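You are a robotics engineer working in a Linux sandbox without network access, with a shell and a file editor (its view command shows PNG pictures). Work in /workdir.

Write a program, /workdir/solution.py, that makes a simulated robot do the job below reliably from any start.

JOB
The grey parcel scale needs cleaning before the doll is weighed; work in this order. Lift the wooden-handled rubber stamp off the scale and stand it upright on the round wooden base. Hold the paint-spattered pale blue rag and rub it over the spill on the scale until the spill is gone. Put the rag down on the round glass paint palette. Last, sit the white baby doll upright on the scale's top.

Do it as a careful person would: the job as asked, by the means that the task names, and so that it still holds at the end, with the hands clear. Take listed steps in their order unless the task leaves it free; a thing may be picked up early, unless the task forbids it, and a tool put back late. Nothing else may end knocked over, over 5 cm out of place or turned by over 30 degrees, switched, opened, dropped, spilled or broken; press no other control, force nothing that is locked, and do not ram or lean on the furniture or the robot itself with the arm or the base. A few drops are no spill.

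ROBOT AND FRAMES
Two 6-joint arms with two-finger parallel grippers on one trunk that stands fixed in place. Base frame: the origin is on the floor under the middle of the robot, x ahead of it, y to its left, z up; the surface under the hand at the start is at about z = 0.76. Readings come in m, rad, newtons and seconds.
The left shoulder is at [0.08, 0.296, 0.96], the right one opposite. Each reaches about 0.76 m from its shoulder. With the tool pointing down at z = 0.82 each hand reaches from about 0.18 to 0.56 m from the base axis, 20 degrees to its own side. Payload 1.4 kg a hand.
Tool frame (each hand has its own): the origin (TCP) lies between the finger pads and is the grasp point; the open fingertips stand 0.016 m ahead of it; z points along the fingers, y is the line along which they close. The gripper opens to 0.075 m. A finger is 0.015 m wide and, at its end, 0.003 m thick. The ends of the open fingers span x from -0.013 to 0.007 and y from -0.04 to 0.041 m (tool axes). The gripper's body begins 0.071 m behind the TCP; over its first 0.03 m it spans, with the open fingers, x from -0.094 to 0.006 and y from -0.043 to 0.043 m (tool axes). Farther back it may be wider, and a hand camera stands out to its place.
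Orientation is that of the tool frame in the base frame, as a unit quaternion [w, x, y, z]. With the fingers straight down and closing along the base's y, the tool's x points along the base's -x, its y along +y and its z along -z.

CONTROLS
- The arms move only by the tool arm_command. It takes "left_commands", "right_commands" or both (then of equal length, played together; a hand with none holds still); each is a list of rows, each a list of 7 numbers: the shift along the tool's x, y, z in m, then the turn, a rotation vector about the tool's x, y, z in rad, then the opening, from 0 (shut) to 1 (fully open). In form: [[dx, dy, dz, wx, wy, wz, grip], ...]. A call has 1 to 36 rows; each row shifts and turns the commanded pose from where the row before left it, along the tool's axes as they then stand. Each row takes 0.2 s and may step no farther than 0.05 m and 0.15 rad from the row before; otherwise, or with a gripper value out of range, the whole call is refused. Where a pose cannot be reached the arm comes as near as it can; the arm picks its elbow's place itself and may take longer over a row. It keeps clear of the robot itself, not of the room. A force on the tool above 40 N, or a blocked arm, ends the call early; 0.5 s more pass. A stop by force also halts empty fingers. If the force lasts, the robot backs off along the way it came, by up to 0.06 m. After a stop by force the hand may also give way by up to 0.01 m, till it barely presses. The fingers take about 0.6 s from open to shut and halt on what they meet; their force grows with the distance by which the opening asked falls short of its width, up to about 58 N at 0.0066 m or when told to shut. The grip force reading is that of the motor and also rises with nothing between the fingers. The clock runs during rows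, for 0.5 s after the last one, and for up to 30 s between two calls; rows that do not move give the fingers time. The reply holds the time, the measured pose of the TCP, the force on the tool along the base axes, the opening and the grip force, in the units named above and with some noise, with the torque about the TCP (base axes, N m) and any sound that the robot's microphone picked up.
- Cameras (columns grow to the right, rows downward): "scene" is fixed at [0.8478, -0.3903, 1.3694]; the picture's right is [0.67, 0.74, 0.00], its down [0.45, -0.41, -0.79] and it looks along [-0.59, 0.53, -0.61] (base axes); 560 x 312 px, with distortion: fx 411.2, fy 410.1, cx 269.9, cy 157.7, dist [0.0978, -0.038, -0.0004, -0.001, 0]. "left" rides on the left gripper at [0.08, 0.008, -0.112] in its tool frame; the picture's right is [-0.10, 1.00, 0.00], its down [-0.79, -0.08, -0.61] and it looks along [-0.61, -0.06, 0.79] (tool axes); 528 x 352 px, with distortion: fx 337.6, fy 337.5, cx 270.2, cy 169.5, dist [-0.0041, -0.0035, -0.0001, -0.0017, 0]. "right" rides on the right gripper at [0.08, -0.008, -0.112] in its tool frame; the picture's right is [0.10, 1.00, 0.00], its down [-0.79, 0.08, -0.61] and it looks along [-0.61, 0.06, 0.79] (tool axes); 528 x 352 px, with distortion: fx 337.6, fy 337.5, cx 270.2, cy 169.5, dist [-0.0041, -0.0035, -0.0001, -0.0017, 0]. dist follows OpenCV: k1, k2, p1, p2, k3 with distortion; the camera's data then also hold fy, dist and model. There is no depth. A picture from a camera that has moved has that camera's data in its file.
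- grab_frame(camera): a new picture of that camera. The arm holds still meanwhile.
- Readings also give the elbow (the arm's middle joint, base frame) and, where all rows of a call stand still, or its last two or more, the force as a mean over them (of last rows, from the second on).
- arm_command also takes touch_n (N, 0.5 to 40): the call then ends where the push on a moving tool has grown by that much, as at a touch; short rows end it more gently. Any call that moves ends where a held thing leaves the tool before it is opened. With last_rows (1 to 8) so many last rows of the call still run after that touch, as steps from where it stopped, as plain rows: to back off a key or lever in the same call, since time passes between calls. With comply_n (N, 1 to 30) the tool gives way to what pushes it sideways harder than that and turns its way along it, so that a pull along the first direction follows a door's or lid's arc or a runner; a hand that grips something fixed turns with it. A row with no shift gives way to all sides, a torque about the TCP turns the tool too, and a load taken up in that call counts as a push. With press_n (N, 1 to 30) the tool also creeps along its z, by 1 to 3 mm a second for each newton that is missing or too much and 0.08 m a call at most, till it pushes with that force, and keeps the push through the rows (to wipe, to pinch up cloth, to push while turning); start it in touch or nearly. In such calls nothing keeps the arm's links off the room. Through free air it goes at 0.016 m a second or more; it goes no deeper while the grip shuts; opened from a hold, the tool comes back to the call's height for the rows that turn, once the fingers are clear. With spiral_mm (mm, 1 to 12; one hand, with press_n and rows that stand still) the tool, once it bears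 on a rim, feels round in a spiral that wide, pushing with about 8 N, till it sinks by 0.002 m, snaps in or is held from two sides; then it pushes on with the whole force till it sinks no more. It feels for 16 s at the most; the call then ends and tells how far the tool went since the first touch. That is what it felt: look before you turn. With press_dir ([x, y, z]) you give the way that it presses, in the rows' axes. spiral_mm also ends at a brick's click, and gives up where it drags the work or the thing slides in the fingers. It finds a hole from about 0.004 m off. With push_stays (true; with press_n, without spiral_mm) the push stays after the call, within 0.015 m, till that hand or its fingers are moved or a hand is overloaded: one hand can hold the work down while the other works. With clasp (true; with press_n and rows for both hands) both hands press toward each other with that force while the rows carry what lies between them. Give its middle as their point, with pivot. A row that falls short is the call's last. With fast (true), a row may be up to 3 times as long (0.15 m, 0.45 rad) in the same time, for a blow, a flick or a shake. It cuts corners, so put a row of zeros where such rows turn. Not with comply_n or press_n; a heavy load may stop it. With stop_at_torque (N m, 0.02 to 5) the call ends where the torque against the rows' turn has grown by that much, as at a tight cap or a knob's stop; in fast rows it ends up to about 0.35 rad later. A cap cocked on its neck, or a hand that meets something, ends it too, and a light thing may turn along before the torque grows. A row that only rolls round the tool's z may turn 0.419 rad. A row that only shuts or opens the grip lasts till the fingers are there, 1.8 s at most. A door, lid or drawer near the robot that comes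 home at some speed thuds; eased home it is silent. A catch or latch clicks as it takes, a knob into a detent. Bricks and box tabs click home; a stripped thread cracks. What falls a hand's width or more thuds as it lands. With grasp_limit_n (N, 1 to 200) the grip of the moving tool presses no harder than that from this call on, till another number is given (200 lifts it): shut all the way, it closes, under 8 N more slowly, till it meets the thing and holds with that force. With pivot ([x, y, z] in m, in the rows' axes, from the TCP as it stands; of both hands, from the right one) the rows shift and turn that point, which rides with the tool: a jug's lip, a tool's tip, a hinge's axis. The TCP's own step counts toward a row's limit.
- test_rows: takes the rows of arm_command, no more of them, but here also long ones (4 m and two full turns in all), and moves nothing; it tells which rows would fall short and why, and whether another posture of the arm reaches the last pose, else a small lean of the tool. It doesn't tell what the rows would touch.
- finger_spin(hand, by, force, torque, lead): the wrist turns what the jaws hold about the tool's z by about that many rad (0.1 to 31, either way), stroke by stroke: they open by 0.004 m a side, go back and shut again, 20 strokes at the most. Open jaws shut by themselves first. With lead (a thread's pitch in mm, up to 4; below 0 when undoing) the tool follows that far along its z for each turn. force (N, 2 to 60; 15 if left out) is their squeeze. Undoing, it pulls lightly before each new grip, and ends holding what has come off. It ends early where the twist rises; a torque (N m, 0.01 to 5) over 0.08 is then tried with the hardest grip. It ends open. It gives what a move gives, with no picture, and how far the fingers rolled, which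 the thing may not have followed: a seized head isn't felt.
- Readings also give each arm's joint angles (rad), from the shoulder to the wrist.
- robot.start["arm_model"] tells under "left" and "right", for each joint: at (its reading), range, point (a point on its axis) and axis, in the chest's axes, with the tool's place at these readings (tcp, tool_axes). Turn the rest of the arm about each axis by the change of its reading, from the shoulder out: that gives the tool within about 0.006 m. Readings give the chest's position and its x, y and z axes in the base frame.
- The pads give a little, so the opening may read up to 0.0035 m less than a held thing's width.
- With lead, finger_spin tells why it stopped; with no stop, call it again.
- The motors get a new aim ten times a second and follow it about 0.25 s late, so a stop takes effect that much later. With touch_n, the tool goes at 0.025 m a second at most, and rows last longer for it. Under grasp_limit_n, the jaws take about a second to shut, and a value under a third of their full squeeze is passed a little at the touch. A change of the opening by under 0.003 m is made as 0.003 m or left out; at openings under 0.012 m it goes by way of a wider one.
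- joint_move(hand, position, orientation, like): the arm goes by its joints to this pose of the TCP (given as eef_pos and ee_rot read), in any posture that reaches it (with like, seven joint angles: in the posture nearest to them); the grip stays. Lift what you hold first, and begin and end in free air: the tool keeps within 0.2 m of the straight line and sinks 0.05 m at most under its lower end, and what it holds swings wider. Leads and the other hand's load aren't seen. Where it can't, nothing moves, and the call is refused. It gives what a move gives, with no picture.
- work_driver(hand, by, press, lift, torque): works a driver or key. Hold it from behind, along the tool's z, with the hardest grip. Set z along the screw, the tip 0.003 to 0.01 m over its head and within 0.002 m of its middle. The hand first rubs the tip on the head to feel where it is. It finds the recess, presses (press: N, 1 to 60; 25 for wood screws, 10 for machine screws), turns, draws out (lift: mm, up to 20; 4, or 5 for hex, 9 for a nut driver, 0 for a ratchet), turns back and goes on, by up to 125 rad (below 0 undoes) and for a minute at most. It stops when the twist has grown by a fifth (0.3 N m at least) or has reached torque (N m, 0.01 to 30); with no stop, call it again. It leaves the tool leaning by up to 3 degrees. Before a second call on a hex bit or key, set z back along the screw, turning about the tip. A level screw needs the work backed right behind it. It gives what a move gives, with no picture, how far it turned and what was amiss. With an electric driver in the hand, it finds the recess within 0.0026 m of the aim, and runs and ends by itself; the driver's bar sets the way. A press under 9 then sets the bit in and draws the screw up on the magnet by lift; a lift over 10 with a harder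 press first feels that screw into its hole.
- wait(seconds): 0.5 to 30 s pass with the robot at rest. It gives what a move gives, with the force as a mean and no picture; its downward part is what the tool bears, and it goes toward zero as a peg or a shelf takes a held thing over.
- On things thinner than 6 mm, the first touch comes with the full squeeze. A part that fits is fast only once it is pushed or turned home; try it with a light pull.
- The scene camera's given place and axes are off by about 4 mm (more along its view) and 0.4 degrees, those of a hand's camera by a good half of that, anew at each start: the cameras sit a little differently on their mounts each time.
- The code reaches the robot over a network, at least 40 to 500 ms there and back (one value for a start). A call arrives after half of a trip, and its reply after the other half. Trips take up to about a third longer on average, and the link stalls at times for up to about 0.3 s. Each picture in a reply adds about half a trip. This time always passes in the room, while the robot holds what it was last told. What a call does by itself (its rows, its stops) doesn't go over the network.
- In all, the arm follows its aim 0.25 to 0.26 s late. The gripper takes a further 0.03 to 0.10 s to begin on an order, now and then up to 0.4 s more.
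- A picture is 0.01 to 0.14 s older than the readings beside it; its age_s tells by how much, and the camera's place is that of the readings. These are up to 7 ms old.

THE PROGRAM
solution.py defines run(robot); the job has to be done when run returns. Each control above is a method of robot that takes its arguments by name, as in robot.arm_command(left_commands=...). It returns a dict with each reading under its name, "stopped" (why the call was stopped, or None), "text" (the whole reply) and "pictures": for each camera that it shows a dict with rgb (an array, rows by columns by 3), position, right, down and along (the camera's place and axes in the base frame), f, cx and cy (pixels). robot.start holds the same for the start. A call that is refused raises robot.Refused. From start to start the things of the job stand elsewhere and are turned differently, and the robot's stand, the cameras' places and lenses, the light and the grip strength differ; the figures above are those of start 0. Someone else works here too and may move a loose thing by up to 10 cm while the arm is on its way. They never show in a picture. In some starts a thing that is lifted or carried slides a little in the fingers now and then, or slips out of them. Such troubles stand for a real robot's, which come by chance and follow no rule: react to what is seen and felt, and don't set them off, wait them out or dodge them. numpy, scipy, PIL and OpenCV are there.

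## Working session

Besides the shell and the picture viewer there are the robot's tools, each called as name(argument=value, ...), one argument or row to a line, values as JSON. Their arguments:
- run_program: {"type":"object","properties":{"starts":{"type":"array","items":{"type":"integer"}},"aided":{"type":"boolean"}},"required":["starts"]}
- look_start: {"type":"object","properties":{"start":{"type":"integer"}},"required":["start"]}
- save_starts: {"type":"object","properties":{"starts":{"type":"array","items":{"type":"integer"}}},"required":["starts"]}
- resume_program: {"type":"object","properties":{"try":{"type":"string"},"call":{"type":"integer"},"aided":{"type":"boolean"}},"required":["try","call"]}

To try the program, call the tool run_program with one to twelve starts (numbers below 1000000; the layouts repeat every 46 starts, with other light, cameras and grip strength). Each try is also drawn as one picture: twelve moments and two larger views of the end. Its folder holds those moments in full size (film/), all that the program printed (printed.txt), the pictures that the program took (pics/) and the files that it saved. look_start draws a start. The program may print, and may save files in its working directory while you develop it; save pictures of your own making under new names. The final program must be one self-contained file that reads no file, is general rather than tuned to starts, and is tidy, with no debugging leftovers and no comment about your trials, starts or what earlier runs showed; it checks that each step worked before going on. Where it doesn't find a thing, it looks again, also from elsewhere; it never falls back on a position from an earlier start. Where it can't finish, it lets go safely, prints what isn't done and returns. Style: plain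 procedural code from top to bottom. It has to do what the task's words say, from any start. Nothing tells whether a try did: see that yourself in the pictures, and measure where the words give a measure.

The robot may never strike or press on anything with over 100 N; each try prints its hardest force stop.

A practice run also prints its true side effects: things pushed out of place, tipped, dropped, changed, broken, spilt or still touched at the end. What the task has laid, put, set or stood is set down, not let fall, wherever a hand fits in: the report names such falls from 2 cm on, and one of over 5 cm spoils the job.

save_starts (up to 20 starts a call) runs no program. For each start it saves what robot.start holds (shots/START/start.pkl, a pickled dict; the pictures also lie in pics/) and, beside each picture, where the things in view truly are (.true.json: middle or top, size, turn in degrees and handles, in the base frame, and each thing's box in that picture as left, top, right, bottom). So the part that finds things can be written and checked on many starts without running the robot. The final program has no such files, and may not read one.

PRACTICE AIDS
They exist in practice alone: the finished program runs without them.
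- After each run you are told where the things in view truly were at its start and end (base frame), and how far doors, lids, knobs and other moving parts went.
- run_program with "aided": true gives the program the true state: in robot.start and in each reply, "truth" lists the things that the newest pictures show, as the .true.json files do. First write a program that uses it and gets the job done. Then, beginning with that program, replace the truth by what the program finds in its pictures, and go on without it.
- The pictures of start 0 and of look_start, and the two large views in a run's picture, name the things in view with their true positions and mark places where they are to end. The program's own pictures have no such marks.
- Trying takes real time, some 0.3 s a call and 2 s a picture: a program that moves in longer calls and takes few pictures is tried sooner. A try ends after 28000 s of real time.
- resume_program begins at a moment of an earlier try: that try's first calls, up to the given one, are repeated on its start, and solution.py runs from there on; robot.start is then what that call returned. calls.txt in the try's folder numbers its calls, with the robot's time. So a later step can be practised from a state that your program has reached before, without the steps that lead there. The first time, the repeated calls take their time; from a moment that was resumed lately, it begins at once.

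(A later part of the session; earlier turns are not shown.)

```bash
cd /workdir/dev && cat c_vision.py
```

```text
# ---------------------------------------------------------------- pictures

def project(view, points):
    local = (points - view["eye"]) @ view["axes"]
    return local[..., :2] / np.maximum(local[..., 2:], 0.02) * view["focal"] + view["centre"]


def sample(image, pixels):
    """Image values at these pixels; zero outside the picture."""
    rows = pixels.reshape(-1, pixels.shape[-2], 2).astype(np.float32)
    values = [cv2.remap(image, rows[first:first + 30000], None, cv2.INTER_LINEAR)
              for first in range(0, len(rows), 30000)]
    return np.concatenate(values).reshape(pixels.shape[:-1] + image.shape[2:])


def grid(middle, half, step):
    """Points of a level square round `middle`; x grows with the first index, y with the second."""
    offsets = np.arange(-round(half / step), round(half / step) + 1) * step
    return np.asarray(middle)[:3] + np.stack(np.meshgrid(offsets, offsets, [0.0], indexing="ij"), -1)[:, :, 0]


def tilted(view, tilt):
    """The view with its camera tipped about the TCP, by angles about the picture's level axes."""
    right = at_height(view["axes"][:, 0], 0.0)
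    spin = turn((tilt[0] * right + tilt[1] * np.cross(UP, right)) / np.linalg.norm(right))
    return {**view, "axes": spin @ view["axes"], "eye": view["tcp"] + spin @ (view["eye"] - view["tcp"]),
            "tipped": spin @ view["tipped"]}


def hide(view, points):
    """Mark what lies behind the hull of these points as not in sight."""
    hull = cv2.convexHull(np.clip(project(view, points), -3000, 3000).astype(np.int32))
    cv2.fillConvexPoly(view["clear"], hull, 0.0)
    cv2.polylines(view["clear"], [hull], True, 0.0, 16)


def hide_gripper(view, hand):
    point, axes = pose(hand)
    gap = now[hand + "_opening"] / 2
    finger = np.array([(0.007, 0, 0.014), (0.007, 0.003, 0.014), (0.007, 0.007, -0.012), (0.007, 0.025, -0.05),
                       (0.007, 0.025, -0.07), (-0.012, 0, 0.012), (-0.08, 0, -0.07), (0.007, 0, -0.07)])
    for side in (-1, 1):
        hide(view, point + (finger + (0, gap, 0)) * (1, side, 1) @ axes.T)
    body = np.array([(x, y, -0.068) for x in (-0.094, 0.007) for y in (-0.08, 0.08)])
    hide(view, point + body @ axes.T)
    if hand in held:
        hide(view, point + load_points(held[hand]))


def look(camera):
    """Take a picture.  Its colours become (light, warmth, green) in logs, the table's being zero."""
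    picture = robot.grab_frame(camera=camera)["pictures"][camera]
    focal, centre = np.array([picture["f"], picture.get("fy", picture["f"])]), np.array([picture["cx"], picture["cy"]])
    lens = np.array([[focal[0], 0, centre[0]], [0, focal[1], centre[1]], [0, 0, 1]]), np.array(picture.get("dist", [0.0] * 5))
    rgb = cv2.undistort(picture["rgb"].astype(np.float32), *lens)
    inside = cv2.undistort(np.ones(rgb.shape[:2], np.float32), *lens) > 0.99
    left, _, right = np.linalg.svd(np.array([picture["right"], picture["down"], picture["along"]]).T)
    view = {"axes": left @ right, "eye": np.array(picture["position"]), "focal": focal, "centre": centre,
            "clear": inside.astype(np.float32), "tcp": np.array(picture["position"]), "tipped": np.eye(3),
            "hand": None}
    if camera in HANDS:
        (read_point, read_axes), (point, axes) = read_pose(camera), pose(camera)
        spin = axes @ read_axes.T
        view.update(axes=spin @ view["axes"], eye=point + spin @ (view["eye"] - read_point), tcp=point, hand=camera)
        hide_gripper(view, camera)
    logs = np.log(cv2.GaussianBlur(rgb, (0, 0), 0.8) + 3.0)
    colour = logs @ np.array([[1 / 3, 1, -0.5], [1 / 3, 0, 1], [1 / 3, -1, -0.5]], np.float32)
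    tints.setdefault(camera, []).append(table_colour(colour[view["clear"] > 0]))
    view["colour"] = colour - np.float32([tints[camera][-1][0], *np.median(tints[camera], axis=0)[1:]])
    return view


def table_colour(colours):
    """The commonest colour among the lighter ones."""
    colours = colours[::7]
    middle = np.median(colours[colours[:, 0] > np.median(colours[:, 0])], axis=0)
    for _ in range(5):
        weights = np.exp(-0.5 * (((colours - middle) / (0.25, 0.06, 0.06)) ** 2).sum(1)) + 1e-12
        middle = np.average(colours, axis=0, weights=weights)
    return middle


def slopes(colour, blur):
    smooth = cv2.GaussianBlur(colour, (0, 0), blur)
    return cv2.Sobel(smooth, -1, 1, 0) * (blur / 8), cv2.Sobel(smooth, -1, 0, 1) * (blur / 8)


def edges(colour, clear, blur):
    """Edge field: its length is near 1 on a clear edge, its angle twice that of the edge's normal."""
    across, down = slopes(colour, blur)
    around = np.ones((2 * round(1.2 * blur) + 1,) * 2)
    steepest = cv2.dilate((across ** 2 + down ** 2).sum(2), around)
    weight = (cv2.erode(clear, around) > 0.9) / (steepest + FAINT_EDGE ** 2)
    field = np.dstack([(across ** 2 - down ** 2).sum(2), 2 * (across * down).sum(2)]) * weight[..., None]
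    return (field - 0.7 * cv2.GaussianBlur(field, (0, 0), 4 * blur)).astype(np.float32)


def doubled(directions):
    """Unit vectors at twice the angle of these."""
    a, b = directions[..., 0], directions[..., 1]
    return np.stack([a * a - b * b, 2 * a * b], -1) / (a * a + b * b + 1e-12)[..., None]


def likeness(name, colour):
    """How well colours suit a thing, from 0 to 1."""
    light, warmth, green = np.moveaxis(colour, -1, 0)
    if name == "doll":
        return ramp(abs(warmth + 0.07), 0.13, 0.06) * ramp(abs(green), 0.08, 0.04) * ramp(light, -2.0, -1.4)
    if name == "base":
        return ramp(warmth, 0.08, 0.18) * ramp(abs(green - 0.06), 0.2, 0.12) * ramp(light, -1.4, -0.9)
    wood = ramp(warmth, 0.2, 0.4) * ramp(abs(green - 0.07), 0.35, 0.2) * ramp(light, -3.2, -2.6)
    if name == "stamp":
        return wood
    if name == "scale":
        return np.maximum(wood, ramp(warmth, -0.01, -0.05) * ramp(light, -1.1, -0.7))
    return np.maximum(ramp(warmth, -0.03, -0.09) * ramp(light, -1.1, -0.7), ramp(abs(green), 0.15, 0.3))


# ---------------------------------------------------------------- finding things in a picture

def rounded_outline(half_x, half_y, corner, step, middle=(0.0, 0.0)):
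    """Points round a level rectangle with round corners, and their outward normals."""
    points, normals = [], []
    for quarter, (depth, width) in enumerate([(half_x, half_y), (half_y, half_x)] * 2):
        spin, inner = turn([0, 0, quarter * np.pi / 2]), np.array([depth - corner, width - corner, 0])
        sides, bends = round(2 * inner[1] / step), round(corner * np.pi / 2 / step)
        for k in range(sides):
            points.append(spin @ (depth, inner[1] * ((2 * k + 1) / sides - 1), 0))
            normals.append(spin[:, 0])
        for k in range(bends):
            normal = heading((k + 0.5) / bends * np.pi / 2)
            points.append(spin @ (inner + corner * normal))
            normals.append(spin @ normal)
    return np.stack([np.array(points) + (*middle, 0), np.array(normals)])


OUTLINES = {
    "scale": np.hstack([rounded_outline(*SCALE_HALF, 0.018, 0.008),
                        rounded_outline(0.012, 0.030, 0.0, 0.006, DISPLAY),
                        rounded_outline(0.009, 0.009, 0.009, 0.005, BUTTON)]),
    "base": rounded_outline(*[RADII["base"]] * 3, 0.006),
    "palette": rounded_outline(*[RADII["palette"]] * 3, 0.008),
    "rag": rounded_outline(*[RADII["rag"]] * 2, 0.0, 0.008),
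}


def ball_outline(name, middles, eye, yaw=None):
    """Points round the visible rim of knobs or heads, their outward normals, and which are free of the neck."""
    rays = middles - eye
    distance = np.linalg.norm(rays, axis=-1, keepdims=True)
    first = np.cross(rays, UP) + (1e-6, 0, 0)
    first /= np.linalg.norm(first, axis=-1, keepdims=True)
    angles = np.linspace(0, 2 * np.pi, 40, endpoint=False)[:, None]
    normals = np.cos(angles) * first[..., None, :] + np.sin(angles) * np.cross(rays / distance, first)[..., None, :]
    long, wide, high = OVALS[name]
    shape = np.diag([long * wide, long * wide, high ** 2]) if yaw is None else (
        turn([0, 0, yaw]) @ np.diag([long ** 2, wide ** 2, high ** 2]) @ turn([0, 0, -yaw]))
    reach = normals @ shape / np.sqrt((normals @ shape * normals).sum(-1, keepdims=True))
    nearness = 1 / np.sqrt(np.maximum(1 - (high / distance) ** 2, 0.1))
    return middles[..., None, :] + reach * nearness[..., None], normals, normals[..., 2] > -NECKS[name]


def outline(name, place, eye):
    if name in BALLS:
        return ball_outline(name, place[:3], eye, place[3])
    points, normals = OUTLINES[name] @ turn([0, 0, place[3]]).T
    if name == "base" and eye is not None:      # on the near side, the outline is that of its foot
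        points = points - np.outer(1 + normals @ at_height(eye - place[:3], 0) / flat(eye - place[:3]), 0.006 * UP)
    return points + place[:3], normals, np.ones(len(points), bool)


def peaks(scores, count, apart):
    """Indices of the highest scores that are some cells apart."""
    scores, found = scores.copy(), []
    for _ in range(count):
        row, column = np.unravel_index(scores.argmax(), scores.shape)
        found.append((row, column))
        cv2.circle(scores, (int(column), int(row)), apart, -1.0, -1)
    return found


@functools.cache
def template(name, yaw):
    """A flat thing from above, in cells: two layers for its outline and one for its colour."""
    points, normals, _ = outline(name, np.array([0, 0, 0, yaw]), None)
    margin = int(flat(OUTLINES[name][0]).max() / CELL) + 6
    layers = np.zeros((2 * margin + 1, 2 * margin + 1, 3), np.float32)
    cells = np.round(points[:, 1::-1] / CELL).astype(np.int32) + margin
    layers[cells[:, 1], cells[:, 0], :2] = doubled(normals[:, 1::-1]) / len(points)
    inside = cv2.fillConvexPoly(np.zeros(layers.shape[:2]), cv2.convexHull(cells), 1.0)
    around = cv2.dilate(inside, cv2.getStructuringElement(cv2.MORPH_ELLIPSE, (11, 11))) - inside
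    layers[..., 2] = 0.6 * inside / inside.sum() - 0.3 * around / around.sum()
    return layers


def flat_guesses(view, name, middle, half):
    """Scores and places (x, y, z, yaw) where a top view looks most like a flat thing."""
    margin = len(template(name, 0.0)) // 2
    cells = grid(at_height(middle, TOPS[name]), half + margin * CELL, CELL)
    pixels = project(view, cells)
    colour, clear = sample(cv2.blur(view["colour"], (3, 3)), pixels), sample(view["clear"], pixels)
    layers = np.dstack([1.5 * cv2.GaussianBlur(edges(colour, clear, 0.8), (0, 0), 0.9),
                        (likeness(name, colour) - 0.5) * clear]).astype(np.float32)
    yaws = np.arange(0, SYMMETRY.get(name, 0.01), 0.08)
    scores = np.array([cv2.matchTemplate(layers, template(name, yaw), cv2.TM_CCORR) for yaw in yaws])
    if name == "scale":                         # its display more likely faces the robot
        scores += 0.02 * np.cos(yaws)[:, None, None] - 0.02
    best, turns, cells = scores.max(0), scores.argmax(0), cells[margin:-margin, margin:-margin]
    return [(best[at], np.append(cells[at], yaws[turns[at]])) for at in peaks(best, 3, margin // 2)]


def ball_guesses(view, name, middle, half):
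    """Scores and places where the picture looks most like a knob or a head."""
    level = grid(at_height(middle, STANDS[name]), half, BALLS[name] / 7)
    level += floor(level)[..., None] * UP
    suits = likeness(name, view["colour"]) * view["clear"]
    guesses = []
    for lift in (-0.008, 0.0, 0.008) if view["hand"] else (0.0,):
        cells = level + lift * UP
        middles = project(view, cells)
        likely = sample(cv2.blur(suits, (15, 15)), middles) > 0.25
        if not likely.any():
            continue
        points, _, free = ball_outline(name, cells[likely], view["eye"])
        pixels = project(view, points)
        outward = pixels - middles[likely][:, None]
        field = edges(view["colour"], view["clear"], max(1.0, np.percentile(flat(outward), 75) / 14))
        evidence = (sample(field, pixels) * doubled(outward)).sum(-1)
        scores = np.zeros(likely.shape)
        scores[likely] = (evidence * free).sum(-1) / free.sum(-1) * sample(suits, pixels - 0.3 * outward).mean(-1)
        guesses += [(scores[at], np.append(cells[at], 0.0)) for at in peaks(scores, 3, 7)]
    return guesses


def rim(view, name, place):
    """A thing's outline in the picture: pixels, their normals, and which of them count."""
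    points, normals, free = outline(name, place, view["eye"])
    along = np.cross(normals, points - view["eye"] if name in BALLS else UP)
    pixels = project(view, points)
    tangents = project(view, points + 1e-3 * along) - pixels
    return pixels, tangents[:, ::-1] * (1, -1) / (flat(tangents)[:, None] + 1e-12), free


def leeway(view, name, place):
    """How many pixels a first guess of the outline may be off."""
    return 0.25 * BALLS.get(name, 0.028) * view["focal"][0] / np.linalg.norm(place[:3] - view["eye"])


def fit_outline(view, name, place, tilt=(0.0, 0.0), loose=0.002):
    """Pull a thing's outline onto the picture's edges, while the camera may tip by about `loose`.

    Returns the thing's place and the camera's tilt."""
    state = np.array([*place, *tilt])
    usual = np.array([place[2], place[3], 0, 0])
    spread = np.array([0.005 + 0.2 * loose if view["hand"] else 0.001, 1.0, loose, loose])
    smooth = cv2.GaussianBlur(view["colour"], (0, 0), 0.8)
    span, steps = leeway(view, name, place), np.linspace(-1, 1, 41)
    for reach in (span, 0.6 * span, 0.35 * span, 0.25 * span):
        pixels, normals, free = rim(tilted(view, state[4:]), name, state[:4])
        lines = pixels[:, None] + max(reach, 2.0) * steps[:, None] * normals[:, None]
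        change = sample(smooth, lines + normals[:, None]) - sample(smooth, lines - normals[:, None])
        pull = np.linalg.norm(change, axis=-1) * (1 - 0.5 * steps ** 2)
        targets = lines[np.arange(len(lines)), pull.argmax(1)]
        weights = ramp(pull.max(1), 0.0, 0.06) * free * (sample(view["clear"], lines).min(1) > 0.9)
        weights *= np.sqrt(TRUST[name] / len(weights))

        def misses(state):
            pixels = rim(tilted(view, state[4:]), name, state[:4])[0]
            off = ((pixels - targets) * normals).sum(1) / (0.4 + 0.08 * span)
            return np.append(weights * off / (1 + off ** 2) ** 0.25, (state[2:] - usual) / spread)

        state = least_squares(misses, state, x_scale=0.01, max_nfev=8).x
    return state[:4], state[4:]


def rating(view, name, place):
    """From 0 to 1: how well the outline lies on edges and encloses the thing's colours."""
    pixels, normals, free = rim(view, name, place)
    seen = free & (sample(view["clear"], pixels) > 0.9)
    if seen.sum() < 0.25 * free.sum():
        return 0.0
    blur = max(1.0, leeway(view, name, place) / 5)
    sharp = (sample(edges(view["colour"], view["clear"], blur), pixels) * doubled(normals)).sum(-1)
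    lines = pixels + np.multiply.outer((-0.7 * blur, 0, 0.7 * blur), normals)
    across, down = (sample(slope, lines) for slope in slopes(view["colour"], blur))
    square = ((across * normals[:, :1] + down * normals[:, 1:]) ** 2).sum(-1)
    askew = ((across * normals[:, 1:] - down * normals[:, :1]) ** 2).sum(-1)
    aligned = (square / (square + 4 * askew + 0.36 * FAINT_EDGE ** 2)).max(0)
    middle = project(view, place[:3])
    within = middle + np.multiply.outer((0.3, 0.6, 0.85), pixels - middle)
    clear = sample(view["clear"], within)
    filling = (likeness(name, sample(view["colour"], within)) * clear).sum() / (clear.sum() + 1)
    return (0.83 * (aligned - 0.4) + 0.8 * sharp)[seen].sum() / (seen.sum() + 0.05 * free.sum()) * ramp(filling, 0, 0.7)


def overlaps(name, place):
    """Whether a flat thing at this place would lie on one that is surer to be told."""
    order = list(RADII)
    return name in RADII and any(flat(place - things[other]) < 0.75 * (RADII[name] + RADII[other])
                                 for other in order[:order.index(name)] if other in things)


def bare_glass(cells, colour):
    """Which cells of a top view show the palette itself."""
    if "palette" not in things:
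        return np.zeros(cells.shape[:-1], bool)
    return (flat(cells - things["palette"][:3]) < RADII["palette"] + 0.012) & (colour[..., 1] < -0.05)


def locate_heap(view, middle, half):
    """The place of the crumpled rag, a patch full of folds with a few red spatters; or None."""
    cells = grid(at_height(middle, TABLE + 0.025), half + 0.05, CELL)
    pixels = project(view, cells)
    colour = sample(cv2.blur(view["colour"], (3, 3)), pixels)
    clear = cv2.erode(sample(view["clear"], pixels), np.ones((5, 5))) > 0.9
    across, down = slopes(colour, 0.8)
    folds = ramp(np.sqrt((across ** 2 + down ** 2).sum(2)), 0.004, 0.012) * clear
    glass = cv2.morphologyEx(bare_glass(cells, colour).astype(np.uint8), cv2.MORPH_CLOSE, np.ones((7, 7)))
    red = cv2.blur(((colour[..., 2] < -0.15) & clear).astype(np.float32), (35, 35))
    scores = cv2.GaussianBlur(folds * (1 - 0.6 * glass), (0, 0), 7) * ramp(red, 0, 0.004) * ramp(red, 0.3, 0.2)
    best = peaks(scores - 0.3 * (flat(cells - middle[:3]) / half) ** 2, 1, 1)[0]
    return np.append(at_height(cells[best], TOPS["rag"]), 0.0) if scores[best] > 0.55 else None


def locate(view, name, middle, half=0.13, expected=True):
    """A thing's place as a picture shows it round `middle`, where it may be `expected`; or None.

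    A camera that isn't calibrated yet may be tipped by several degrees; the view is put right."""
    if name in pinched:
        return locate_heap(view, middle, half)
    unsure = view["hand"] is not None and view["hand"] not in bias
    loose = 0.08 if unsure else 0.01 if view["hand"] and name == "scale" else 0.002
    guess = ball_guesses if name in BALLS else flat_guesses
    guesses = [(score, place, (pitch, 0.0)) for pitch in (np.radians([-6, -3, 0, 3, 6]) if unsure else [0.0])
               for score, place in guess(tilted(view, (pitch, 0.0)), name, middle, half) if not overlaps(name, place)]
    if expected and name in BALLS:
        guesses += [(score, place, (0.0, 0.0)) for score, place in guess(view, name, middle, 0.012)[::3]]
    guesses.sort(key=lambda g: -g[0] - 0.15 * expected * ramp(flat(g[1][:2] - middle[:2]), 0.04, 0.02))
    best, result = GOOD[name], None
    for score, place, tilt in guesses[:5]:
        place, tilt = fit_outline(view, name, place, tilt, loose)
        merit = (rating(tilted(view, tilt), name, place) + 0.5 * score
                 + 0.2 * expected * ramp(flat(place[:2] - middle[:2]), 0.04, 0.02))
        if merit > best:
            best, result = merit, (place, tilt)
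    if result is None:
        return None
    view.update(tilted(view, result[1]))
    return result[0]


def spot(view, name, middle=None, half=0.13, beyond=0.0):
    """Look for a thing round `middle` or else round its last place; note where it is, if `beyond` that place."""
    place = locate(view, name, things[name] if middle is None else middle, half, middle is None)
    if place is not None and (not beyond or flat(place - things[name]) > beyond):
        things[name] = place
    return place is not None


def stains(view):
    """Points of the scale's top, in its own axes, that this picture shows stained."""
    cells = grid(PAN, 0.078, 0.0015)
    pixels = project(view, on_scale(cells))
    colour = sample(cv2.GaussianBlur(view["colour"], (0, 0), 1.0), pixels)
    seen = (sample(view["clear"], pixels) > 0.9) & (abs(cells[..., 1]) < 0.074)
    if not seen.any():
        return cells[seen]
    clean = np.percentile(colour[seen], 35, axis=0)
    over = colour - clean
    return cells[seen & (over[..., 1] > 0.07 + 0.3 * ramp(over[..., 0], 0.1, 0.4))]
```

```bash
cd /workdir/dev && cat d_job.py
```

```text
# ---------------------------------------------------------------- looking for things

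def look_at(hand, point, aside=0.0, back=0.0):
    """A picture from above, with the point before the fingers or `aside` of them."""
    distance = flat(point[:3] - pivot[hand])
    angle = bearing(hand, point) + aside / max(distance, 0.25)
    reach = max(0.15, np.interp(distance, (0.22, 0.40, 0.65), (0.15, 0.32, 0.43)) - back)
    axes = attitude(angle, np.interp(distance, (0.40, 0.65), (0.0, 0.33)))
    while reach < 0.25 and not feasible(hand, [(polar(hand, reach, angle, 0.975), axes)]):
        reach += 0.025
    if hand not in held:
        grip[hand] = 1.0
    travel(hand, polar(hand, reach, angle, 0.975), axes)
    return look(hand)


def confirm(name, hand):
    """Look at a thing's last place, and follow it if it has moved.  Returns the picture that shows it."""
    for _ in range(3):
        last = things[name]
        view = look_at(hand, last)
        if not spot(view, name):
            return None
        if flat(things[name] - last) < 0.04:
            return view
    return None


def find(name, hand):
    """Get a close picture of a thing: at its last place, or else after a search over the table."""
    view = confirm(name, hand) if name in things else None
    side = np.sign(pivot[hand][1])
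    places = [polar(hand, distance, side * angle, TABLE) for distance, angles in
              ((0.22, (0.4, -0.1, -0.55)), (0.34, (0.5, 0.0, -0.5, -0.95)), (0.52, (0.25, -0.2, -0.6, -1.0)))
              for angle in angles]
    start = things.get(name, polar(hand, 0.4, -0.4 * side, TABLE))[:3]
    for place in sorted(places, key=lambda place: flat(place - start)):
        if view:
            break
        if spot(look_at(hand, place), name, place, 0.27):
            view = confirm(name, hand)
    if not view:
        things.pop(name, None)
    return view


def calibrate(hand):
    """Learn from the scale's outline how far the hand is turned and shifted against its readings."""
    known = things.get("scale")
    view = find("scale", hand)
    if not view:
        return False
    (point, axes), place, swing = pose(hand), things["scale"], 0.0
    if known is None or flat(place - known) > 0.04:
        known = place
    elif np.cos(known[3] - place[3]) > np.cos(0.18):
        swing = known[3] - place[3]
    things["scale"] = np.array([known[0], known[1], TOPS["scale"], place[3] + swing])
    spin = turn([0, 0, swing])
    bias[hand] = axes.T @ spin @ view["tipped"] @ axes, things["scale"][:3] - point - spin @ (place[:3] - point)
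    return True


def has_moved(name):
    """Whether the scene camera sees a thing away from where it was."""
    last, limit = (overview[name], 0.02) if name in overview else (things[name], 0.035)
    place = locate(look("scene"), name, last)
    if place is None:
        return False
    overview[name] = place
    if flat(place - last) < limit:
        return False
    things[name] = place
    return True


# ---------------------------------------------------------------- standing the stamp and the doll somewhere

def seat(target):
    """The point of a target that a thing is to stand on."""
    return at_height(on_scale(PAN) if target == "scale" else things[target], TOPS[target])


def plan_carry(hand, name, target):
    """A lean and tool axes that suit both the grasp and the target, so that the thing stays upright."""
    ball, goal = things[name][:3], seat(target) + STANDS[name] * UP
    for margin, lean in itertools.product(MARGINS, LEANS):
        if choose_axes(hand, name, [goal, goal + 0.035 * UP], [lean], 0.06, [margin]) is not None:
            axes = choose_axes(hand, name, [ball, ball + 0.04 * UP], [lean], 0.09, [margin])
            if axes is not None:
                return lean, axes
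    return None, None


def grasp(hand, name, axes):
    """Steer the open fingers round the knob or head by the hand's camera, and shut them."""
    grip[hand] = 1.0
    for back, tolerance in ((0.095, 0.02), (0.05, 0.006), (-0.002, 0.0035)):
        for _ in range(3):
            aim = things[name][:3] - back * axes[:, 2]
            if pose(hand)[0][2] > TRAVEL_HEIGHT - 0.012 and flat(aim - pose(hand)[0]) > 0.06:
                arrived = travel(hand, aim, axes)
            else:
                arrived = move(hand, aim, axes, step=0.015, within=0.8 * tolerance)
            seen = arrived and spot(look(hand), name)
            off = np.linalg.norm(things[name][:3] - back * axes[:, 2] - pose(hand)[0])
            if not arrived or off > 0.035 or (back > 0 and not seen):
                return False
            if off < tolerance:
                break
    set_grip(hand, 0.0, grasp_limit_n=30)
    if fills_grip(hand, name):
        held[hand] = name
    return hand in held


def let_go(hand):
    """Open the fingers and draw them back along their length."""
    held.pop(hand, None)
    set_grip(hand, 1.0)
    point, axes = pose(hand)
    if point[2] < 0.9:
        move(hand, point - 0.07 * axes[:, 2] + 0.005 * UP, step=0.02)


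def set_down(hand):
    """Lower the held stamp or doll till it stands, and let go."""
    name, point = held[hand], pose(hand)[0]
    standing = floor(point) + STANDS[name]
    if point[2] > standing + 0.035 and not move(hand, at_height(point, standing + 0.025), step=0.015):
        return
    feel_down(hand, TABLE + STANDS[name] - 0.02)
    if hand in held:
        things[name] = np.append(pose(hand)[0], 0.0)
        nudge(hand, 0.007 * UP)
        let_go(hand)


def carry_to(hand, point, axes, within=None):
    """Take the held thing to a pose, low over the table and round or over what is in its way."""
    name, (start, start_axes) = held[hand], pose(hand)
    outward = heading(bearing(hand, (start + point) / 2))
    routes = [path_through(hand, [(point, axes)], 0.02)]
    for shift in (0.05 * outward, -0.05 * outward, 0.1 * outward, -0.1 * outward, 0.12 * UP):
        routes.append(path_through(hand, [(start + shift, start_axes), (point + shift, axes), (point, axes)], 0.02))
    risks = [sum(max(0.012 - room(hand, name, [p]), 0.0) for p in route) for route in routes]
    if not play(hand, rows_through(hand, routes[np.argmin(risks)])):
        return False
    return within is None or move(hand, point, axes, within=within)


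def look_past_load(hand, target, lean, height):
    """Find a target anew with the stamp or the doll in the hand, which hides the picture's middle."""
    name, goal = held[hand], seat(target)
    distance, angle = flat(goal - pivot[hand]), bearing(hand, goal)
    side = 1 if bearing(hand, pose(hand)[0]) > angle else -1
    for z, way, (back, aside) in itertools.product((height, 0.99), (side, -side), OUTLOOKS[name]):
        turned = angle + way * aside / distance
        stop = polar(hand, distance - back, turned, z), attitude(turned, lean)
        if room(hand, name, [stop]) > 0.01 and feasible(hand, [stop]):
            if not carry_to(hand, *stop):
                return False
            if spot(look(hand), target, beyond=0.03):
                return True
    return False


def carry_over(hand, target, lean, offset):
    """Bring the held thing over its target.  `offset` is by how much the arm, so leaning, has to aim past."""
    name, point = held[hand], pose(hand)[0]
    height = TOPS["scale"] + 0.022 + STANDS[name]
    lifted = np.array([max(point[0], SLAB_FRONT + LOADS[name][-1][0] + 0.02), point[1], height])
    if not move(hand, lifted, step=0.012, within=0.005):
        return False
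    for _ in range(3):
        if not look_past_load(hand, target, lean, height):
            return False
        swing = bearing(hand, seat(target)) - bearing(hand, point)
        goal = at_height(seat(target) + turn([0, 0, swing]) @ offset, height)
        axes = choose_axes(hand, name, [goal, goal - 0.025 * UP], [lean], 0.04)
        if axes is None:
            axes = choose_axes(hand, name, [goal, goal - 0.025 * UP], [lean + 0.06, lean + 0.12], 0.04)
        if axes is None or not carry_to(hand, goal, axes, within=0.004):
            return False
        if not has_moved(target):
            return True
    return False


def stands_on(hand, name, target, tolerance):
    """Whether the hand's camera sees the knob or head at its standing height over the target's middle."""
    view = find(target, hand)
    return bool(view) and spot(view, name, seat(target), 0.06) and flat(things[name][:3] - seat(target)) < tolerance


def stand_on(hand, name, target, tolerance):
    """Stand the stamp or the doll upright on its target."""
    for _ in range(6):
        if not (find(target, hand) and find(name, hand)):
            return False
        seen = things[name][:3]
        lean, axes = plan_carry(hand, name, target)
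        if axes is None:
            return False
        if not grasp(hand, name, axes):
            let_go(hand)
            continue
        origin = pose(hand)
        offset = (origin[0] - seen) * (flat(origin[0] - seen) < 0.03)
        if not carry_over(hand, target, lean, offset) and hand in held:
            carry_to(hand, at_height(origin[0], pose(hand)[0][2]), origin[1], within=0.005)
        if hand in held:
            set_down(hand)
        if hand not in held and stands_on(hand, name, target, tolerance):
            return True
        if hand in held:
            return False
    return False


# ---------------------------------------------------------------- the rag

def take_rag(hand):
    """Pinch the rag at its middle and lift it."""
    for _ in range(5):
        if not find("rag", hand):
            return False
        rag = things["rag"]
        surface = floor(rag[:3])
        axes = choose_axes(hand, "rag", [at_height(rag, surface + 0.015), at_height(rag, 0.92)])
        if axes is None:
            return False
        grip[hand] = 0.8
        travel(hand, at_height(rag, surface + 0.1), axes)
        if not spot(look(hand), "rag") or flat(things["rag"] - rag) > 0.03:
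            continue
        if not move(hand, at_height(things["rag"], surface + 0.04), axes, within=0.005) or has_moved("rag"):
            continue
        feel_down(hand, surface - 0.01, force=14)
        set_grip(hand, 0.0, grasp_limit_n=200)
        if fills_grip(hand, "rag"):
            held[hand] = "rag"
        if move(hand, at_height(pose(hand)[0], TRAVEL_HEIGHT), within=0.012) and hand in held:
            return True
        let_go(hand)
    return False


def look_past_rag(hand, target, beyond=0.0):
    """Find a target anew with the rag in the hand, which hides the picture's middle."""
    for aside, back in ((0.16, 0.05), (-0.16, 0.05), (0.24, 0.1), (0.05, 0.2)):
        view = look_at(hand, things[target], aside, back)
        if hand not in held:
            return False
        if spot(view, target, beyond=beyond):
            return True
    return False


def inspect_scale(hand):
    """The stained points of the scale's top, or None.  Two pictures, as glare hides a part in each."""
    view = find("scale", hand)
    if not view:
        return None
    points = [stains(view)]
    view = look_at(hand, on_scale(PAN), back=0.1)
    if spot(view, "scale"):
        points.append(stains(view))
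    park(hand)
    return np.vstack(points)


def strokes(points, along):
    """Turning points of a zigzag over these points of the scale's top; `along` is 0 or 1, for x or y."""
    across = points[:, 1 - along]
    low, high = across.min() - 0.006, across.max() + 0.006
    corners = []
    for count, line in enumerate(np.linspace(low, high, int((high - low) / 0.012) + 2)):
        near = points[abs(across - line) <= abs(across - line).min() + 0.012, along]
        for end in [near.min() - 0.012, near.max() + 0.012][::1 if count % 2 else -1]:
            corners.append((line, end, 0.0) if along else (end, line, 0.0))
    return np.clip(corners, PAN - 0.058, PAN + 0.058)


def rub(hand, points, along):
    """Rub the held rag over these points of the scale's top."""
    if not look_past_rag(hand, "scale"):
        return
    corners = on_scale(strokes(points, along))
    for name in BALLS.keys() & things.keys():
        away = (corners - things[name][:3]) * (1, 1, 0)
        corners += away * np.maximum((BALLS[name] + 0.072) / flat(away) - 1, 0.0)[:, None]
    middle = corners.mean(0)
    axes = choose_axes(hand, "rag", [middle + 0.15 * UP, *(corners + 0.015 * UP)])
    if axes is None or not travel(hand, middle + 0.045 * UP, axes, within=0.005) or has_moved("scale"):
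        return
    if feel_down(hand, TOPS["scale"], force=4):
        height = pose(hand)[0][2]
        poses = path_through(hand, [(at_height(point, height), axes) for point in [*corners, middle]], 0.015)
        play(hand, rows_through(hand, poses), press_n=3, press_dir=[float(v) for v in -read_pose(hand)[1][2]])


def wipe_scale(hand, other):
    """Rub the spill with the rag in one hand, till the other hand's camera sees none of it."""
    for turn_count in range(9):
        points = inspect_scale(other)
        if points is None:
            return False
        if len(points) < 8 and turn_count:
            return True
        if hand not in held and not take_rag(hand):
            return False
        rub(hand, points if len(points) else PAN + grid(np.zeros(3), 0.04, 0.04)[0], 1 - turn_count % 2)
        park(hand)
    return False


def lay_rag(hand):
    """Lower the rag onto the palette and let go of it."""
    for _ in range(4):
        if hand not in held and not take_rag(hand):
            return False
        if not look_past_rag(hand, "palette", 0.025):
            continue
        palette = things["palette"][:3]
        axes = choose_axes(hand, "rag", [palette + 0.03 * UP, palette + 0.15 * UP])
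        if axes is None:
            return False
        if not travel(hand, palette + 0.14 * UP, axes, within=0.005) or has_moved("palette"):
            continue
        if move(hand, palette + 0.035 * UP, axes, step=0.015, within=0.005):
            things["rag"] = np.append(palette, 0.0)
            let_go(hand)
            look_at(hand, palette)
            return True
    return False


# ---------------------------------------------------------------- the job

def prepare():
    """Take a first look over the table and calibrate both hands."""
    for hand in HANDS:
        park(hand)
    view = look("scene")
    for name in ("scale", "base", "palette", "rag", "doll"):
        spot(view, name, np.array([0.42, 0.05, TABLE]), 0.42)
    overview.update(things)
    if not (calibrate("left") and find("palette", "left") and park("left") and calibrate("right")):
        return False
    things["stamp"] = np.append(on_scale(PAN) + STANDS["stamp"] * UP, 0.0)
    return bool(find("doll", "right"))


def clear_hands():
    """Put down whatever is still held, and take both hands away."""
    for hand in HANDS:
        if held.get(hand) == "rag":
            point = pose(hand)[0]
            move(hand, at_height(point, floor(point) + 0.04), step=0.02)
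            let_go(hand)
        elif hand in held:
            set_down(hand)
        park(hand)


def run(the_robot):
    global robot
    robot = the_robot
    for record in (now, held, bias, tints, things, overview):
        record.clear()
    now.update(robot.start)
    for hand in HANDS:
        grip[hand] = 1.0
        pivot[hand] = at_height(robot.start["arm_model"][hand]["point"][0], now["chest position"][2])

    steps = [("find the things", prepare),
             ("stand the stamp on the wooden base", lambda: stand_on("right", "stamp", "base", 0.025)),
             ("wipe the spill off the scale", lambda: wipe_scale("left", "right")),
             ("put the rag on the palette", lambda: lay_rag("left") and park("left")),
             ("sit the doll on the scale", lambda: stand_on("right", "doll", "scale", 0.035))]
    try:
        while steps and steps[0][1]():
            print("Done:", steps.pop(0)[0])
    except robot.Refused as refusal:
        print("The robot refused a call:", refusal)
    clear_hands()
    for task, _ in steps:
        print("Not done:", task)
```

```bash
cd /workdir/dev && cat z_log.py f_dropdata.py off.py ed.py show.py pick.py t_heap.py v_lay.py v_heap.py; ls /workdir /workdir/runs 2>/dev/null | head -60
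```

```text
import pickle, time, traceback
SHOTS=[]; LAST={}; DEPTH=[0]
def log(*a): open('log.txt','a').write(f"{now.get('clock',0):6.1f} "+' '*DEPTH[0]+' '.join(map(str,a))+'\n')
TN=dict(scale='parcel scale',base='display base',palette='glass lid palette',rag='paint rag',stamp='rubber stamp',doll='doll head')
def _true(name):
    t=LAST.get((TN[name],False))
    return None if t is None else np.array(t['handles'][0] if name in BALLS else t['centre'])
def _track(r):
    for t in r.get('truth') or []:
        k=(t['name'],'top' in t)
        if k in LAST and not k[1] and t['name'] in('rubber stamp','display base','paint rag','glass lid palette','baby doll','parcel scale','moss bag'):
            o,c=np.array(LAST[k]['centre']),np.array(t['centre'])
            if np.linalg.norm(o-c)>0.004 and not any(h in t['name'] for h in held.values()): log('MOVED',t['name'],o,'->',c,t.get('yaw'),t.get('tilt'))
        LAST[k]=t
def _fmt(a):
    if isinstance(a,np.ndarray): return str(a.round(3).tolist()) if a.size<=4 else f'<{a.shape}>'
    if isinstance(a,dict): return 'view'
    if isinstance(a,(float,np.floating)): return f'{a:.3f}'
    if isinstance(a,(tuple,list)): return '('+','.join(map(_fmt,a))+')' if len(a)<4 else '[..]'
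    return str(a)
STACK=[]
def _wrap(fn):
    f=globals()[fn]
    def g(*a,**k):
        log('>',fn,*map(_fmt,a)); DEPTH[0]+=1; STACK.append(fn)
        try: r=f(*a,**k)
        finally: DEPTH[0]-=1; STACK.pop()
        extra=''
        if a and isinstance(a[0],str) and a[0] in HANDS: h=a[0]; extra=f"tcp {_fmt(pose(h)[0])} op {now[h+'_opening']} {now[h+'_finger_force']} Fz {now[h+'_wrist_force'][2]}"
        if fn=='calibrate' and r: extra=f"bias {np.degrees(Rotation.from_matrix(bias[h][0]).as_rotvec()).round(1)} {_fmt(bias[h][1])}"
        if fn in('carry_over','set_down','grasp'): extra+=' '+' '.join(f"{n}:{LAST[n,False]['centre']} tilt {LAST[n,False].get('tilt')}" for n in('rubber stamp','baby doll') if (n,False) in LAST)
        log('<',fn,_fmt(r),extra); return r
    globals()[fn]=g
for _f in WRAP:
    if _f in globals(): _wrap(_f)
_play=play
def play(hand,rows,**o):
    was=held.get(hand); ok=_play(hand,rows,**o)
    if not ok: log('STOP',hand,was,held.get(hand),STOPS[-1:],_fmt(pose(hand)[0]),now[hand+'_opening'])
    return ok
_look=look
def look(c):
    v=_look(c); v['index']=len(SHOTS)-1; return v
_locate=locate; _rating=rating; RATES=[]
def rating(v,n,p):
    r=_rating(v,n,p); RATES.append((round(float(r),2),p)); return r
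def locate(v,name,middle,*a,**k):
    RATES.clear(); t0=time.time(); p=_locate(v,name,middle,*a,**k); T=_true(name); ok=p is not None; last=things.get(name)
    mine=[r for r,q in RATES if ok and q is p]; other=[r for r,q in RATES if not ok or flat(q-p)>0.02]
    log('spot' if ok else 'MISS',name,f"#{v['index']}",v['hand'] or 'scene',_fmt(p) if ok else '','r',mine or [0],'other',max(other,default=None),'shift',None if last is None or not ok else (1e3*(p-last)[:3]).round().astype(int),'err',None if T is None or not ok else (1e3*(p[:3]-T)).round().astype(int),f'{time.time()-t0:.1f}s')
    return p
STOPS=[]
class Spy:
    def __init__(s,r): s.r=r; s.start=r.start; s.Refused=r.Refused
    def __getattr__(s,k): return getattr(s.r,k)
    def arm_command(s,**k):
        r=s.r.arm_command(**k); _track(r)
        if r['stopped']: STOPS.append(r['stopped'])
        snd=[l for l in r['text'].split('\n') if 'sound' in l.lower() or 'heard' in l.lower()]
        if snd: log('SOUND',snd)
        return r
    def grab_frame(s,camera):
        r=s.r.grab_frame(camera=camera); _track(r)
        SHOTS.append(dict(cam=camera,tag='/'.join(STACK[-2:]),pic=r['pictures'][camera],truth=list(LAST.values()),r={k:v for k,v in now.items() if k not in('pictures','truth','arm_model')},bias=dict(bias),held=dict(held),things=dict(things),tints={k:list(v) for k,v in tints.items()}))
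        return r
_run=run
def run(r):
    SHOTS.clear(); LAST.clear(); _track(r.start)
    try: _run(Spy(r))
    except Exception: log(traceback.format_exc()); raise
    finally: log('END'); pickle.dump(SHOTS,open('shots.pkl','wb'))

_rub=rub; _lay=lay_rag; DROPS=[]
def dropdata(hand,point):
    travel(hand,at_height(point,0.96),attitude(bearing(hand,point),0.1))
    held.pop(hand); set_grip(hand,1.0); now.update(robot.wait(seconds=1.5))
    STACK.append('heap'); p=pose(hand)[0]; things['rag']=np.append(at_height(p,0.762),0); look_at(hand,p); look_at(hand,p,back=0.07); look('scene'); STACK.pop()
    T=_true('rag'); log('DROPPED',_fmt(p),_fmt(T))
    for _ in range(3):
        axes=choose_axes(hand,'rag',[at_height(T,floor(T)+0.015),at_height(T,0.92)]); grip[hand]=0.8
        travel(hand,at_height(T,0.88),axes); STACK.append('heapnear'); look(hand); STACK.pop()
        move(hand,at_height(T,floor(T)+0.05),axes,within=0.005); feel_down(hand,0.75,force=10); set_grip(hand,0.0,grasp_limit_n=200)
        if fills_grip(hand,'rag'): held[hand]='rag'
        move(hand,at_height(T,0.95)); log('REPICK',held,now[hand+'_opening'],now[hand+'_finger_force'])
        if hand in held: return
        let_go(hand)
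def where():
    k=int(abs(robot.start['pictures']['scene']['position'][0])*1e4)%3; s=things['scale'][:3]; p=things['palette'][:3]
    return [s+(0.0,0.17,0),s+(0.02,0.02,0),(s+p)/2][k],[(s+p)/2+(-0.04,0.06,0),p+(-0.1,0.02,0),s+(0.03,0.08,0)][k]
def rub(hand,*a):
    if not DROPS: DROPS.append(1); dropdata(hand,where()[0])
    return _rub(hand,*a)
def lay_rag(hand):
    dropdata(hand,where()[1]); return _lay(hand)
import pickle,glob,sys,time
from mont import *
exec(open('/workdir/dev/clean.py').read())
pivot.update(left=np.array([0.06,0.3,0.96]),right=np.array([0.06,-0.3,0.96]))
TN=dict(scale='parcel scale',base='display base',palette='glass lid palette',rag='paint rag',stamp='rubber stamp',doll='doll head')
def shots(run): return pickle.load(open(f'/workdir/runs/{run}/shots.pkl','rb'))
class Fake:
    def grab_frame(s,camera): return {'pictures':{camera:s.pic}}
robot=Fake()
def state(s):
    for d,k in ((now,'r'),(bias,'bias'),(held,'held'),(things,'things')): d.clear(); d.update(s[k])
    for h in bias:
        if np.ndim(bias[h][1])==0: bias[h]=(bias[h][0],bias[h][1]*UP)
    tints.clear(); tints.update({k:list(v) for k,v in s['tints'].items()})
def view_of(s):
    state(s); robot.pic=s['pic']; return look(s['cam'])
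def true(s,name):
    for t in s['truth']:
        if t['name']==TN[name] and 'top' not in t: return np.array(t['handles'][0] if name in BALLS else t['centre'])
def br(im):
    m=np.percentile(im,97); return np.clip(im*(max(1,200/m)),0,255).astype(np.uint8)
def sub(f,a,b):
    s=open(f).read(); assert s.count(a)==1,(f,a,s.count(a)); open(f,'w').write(s.replace(a,b))
def between(f,a,b,new):
    s=open(f).read(); i=s.index(a); j=s.index(b,i) if b else len(s); open(f,'w').write(s[:i]+new+s[j:])
A,B,C,D,Z='a_head.py','b_motion.py','c_vision.py','d_job.py','z_log.py'
import sys,pickle,glob
from mont import *
run='/workdir/runs/'+sys.argv[1]
S=pickle.load(open(run+'/shots.pkl','rb'))
cams=sys.argv[2].split(','); cols=int(sys.argv[3]); sc=float(sys.argv[4])
idx=[i for i,s in enumerate(S) if s['cam'] in cams]
if len(sys.argv)>5: idx=[i for i in idx if int(sys.argv[5])<=i<=int(sys.argv[6])]
def br(im):
    m=np.percentile(im,97); return np.clip(im*(max(1,200/m)),0,255).astype(np.uint8)
save('/workdir/dev/m1.png' if 'scene' in cams else '/workdir/dev/m2.png',montage([br(S[i]['pic']['rgb']) for i in idx],cols,sc,[f"{i} {S[i]['tag']}" for i in idx]))
exec(open('/workdir/dev/off.py').read())
cols=int(sys.argv[1]); sc=float(sys.argv[2]); ims=[];labs=[]
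for a in sys.argv[3:]:
    run,idx=a.split(':'); S=shots(run.replace('_','_start'))
    for i in idx.split(','): ims.append(S[int(i)]['pic']['rgb']); labs.append(f"{run} {i} {S[int(i)]['tag']}")
save('/workdir/dev/m2.png',montage(ims,cols,sc,labs))
exec(open('/workdir/dev/off.py').read())
import os
rng=np.random.default_rng(0)
src=open('clean.py').read(); i=src.index('def locate_heap'); exec(src[i:src.index('def locate(')].replace("    return np.append(at_height(cells[best]","    SC.append(scores[best])\n    return np.append(at_height(cells[best]"))
SC=[]
for run in sorted(glob.glob('/workdir/runs/01*')):
    S=shots(os.path.basename(run))
    for i,s in enumerate(S):
        if s['cam']=='left' and (s['tag'].endswith('heap') and not S[i-1]['tag'].endswith('heap') or s['tag'].endswith('heapnear') or s['tag']=='lay_rag'):
            v=view_of(s); T=true(s,'rag'); out=[]; SC.clear()
            for k in range(6):
                p=locate_heap(v,T+0.06*heading(k*1.05)*(k>0),0.13); out.append(None if p is None else int(1e3*flat(p[:3]-T)))
            print(os.path.basename(run),i,s['tag'][-8:],out,np.round([min(SC),max(SC)],2))
neg=[]
for run in sorted(glob.glob('/workdir/runs/012*')):
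    S=shots(os.path.basename(run))
    for i,s in enumerate(S):
        if s['cam']=='left' and 'palette' in s['things'] and (s['tag']=='find' or s['tag'].endswith('look_past_rag')):
            v=view_of(s); SC.clear(); p=locate_heap(v,np.array([0.4,0.25,0.76]),0.27); neg.append((round(float(SC[0]),2),None if p is None else p[:2].round(2).tolist()))
print(sorted(neg,key=lambda x:-x[0])[:12])
exec(open('/workdir/dev/off.py').read())
import os
ims=[];ims2=[];ims3=[]
for run in sorted(glob.glob('/workdir/runs/01*')):
    S=shots(os.path.basename(run))
    for i,s in enumerate(S):
        if s['tag']=='lay_rag':
            for t,out in ((s,ims),([x for x in S if x['cam']=='left' and x['tag']=='find'][-1],ims2)):
                v=view_of(t); 
                if t is not s: spot(v,'palette')
                px=project(v,grid(at_height(things['palette'],0.775),0.15,0.0015))
                out.append((br(sample(t['pic']['rgb'],px))*(0.5+0.5*sample(v['clear'],px)[...,None])).astype(np.uint8))
                if t is s:
                    c=sample(v['colour'],px); ims3.append(np.clip(128+np.dstack([c[...,1]*400,c[...,0]*120,-c[...,1]*400]),0,255).astype(np.uint8))
save('/workdir/dev/m2.png',montage(ims2+ims+ims3,len(ims),1.0))
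exec(open('/workdir/dev/off.py').read())
import os
ims=[];ims2=[];ims3=[]
for run in sorted(glob.glob('/workdir/runs/012*')):
    S=shots(os.path.basename(run))
    for i,s in enumerate(S):
        if s['tag'].endswith('heap') and not S[i-1]['tag'].endswith('heap'):
            v=view_of(s); px=project(v,grid(at_height(things['rag'],0.785),0.15,0.002)); cl=sample(v['clear'],px)[...,None]
            im=(br(sample(s['pic']['rgb'],px))*(0.5+0.5*cl)).astype(np.uint8)
            T=true(s,'rag'); q=((T-things['rag'][:3])/0.002+75).astype(int); cv2.circle(im,(int(q[1]),int(q[0])),3,(0,255,0),1); ims.append(im)
            c=sample(v['colour'],px); ims3.append(np.clip(128+np.dstack([c[...,1]*400,c[...,0]*120,-c[...,1]*400]),0,255).astype(np.uint8))
            a,d=slopes(c,1.0); ims2.append(np.repeat(np.clip(np.sqrt((a**2+d**2).sum(2))[...,None]*5000*cl,0,255).astype(np.uint8),3,2))
save('/workdir/dev/m1.png',montage(ims+ims2+ims3,len(ims),1.05))
/workdir:
__pycache__
dev
dev_bak1
pics
runs
shots
solution.py
start0

/workdir/runs:
002_start0
003_start0
004_start0
005_start0
006_start0
006_start5
007_start0
007_start5
008_start0
008_start11
008_start15
008_start2
008_start5
008_start9
009_start1
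009_start10
009_start12
009_start13
009_start14
009_start16
009_start17
009_start3
009_start4
009_start6
009_start7
009_start8
010_start1
010_start14
011_start460008
011_start46006
011_start4604
011_start462
011_start470
011_start920009
011_start92007
011_start9205
011_start923
011_start931
012_start46006
012_start4604
012_start462
012_start470
012_start9205
012_start923
```

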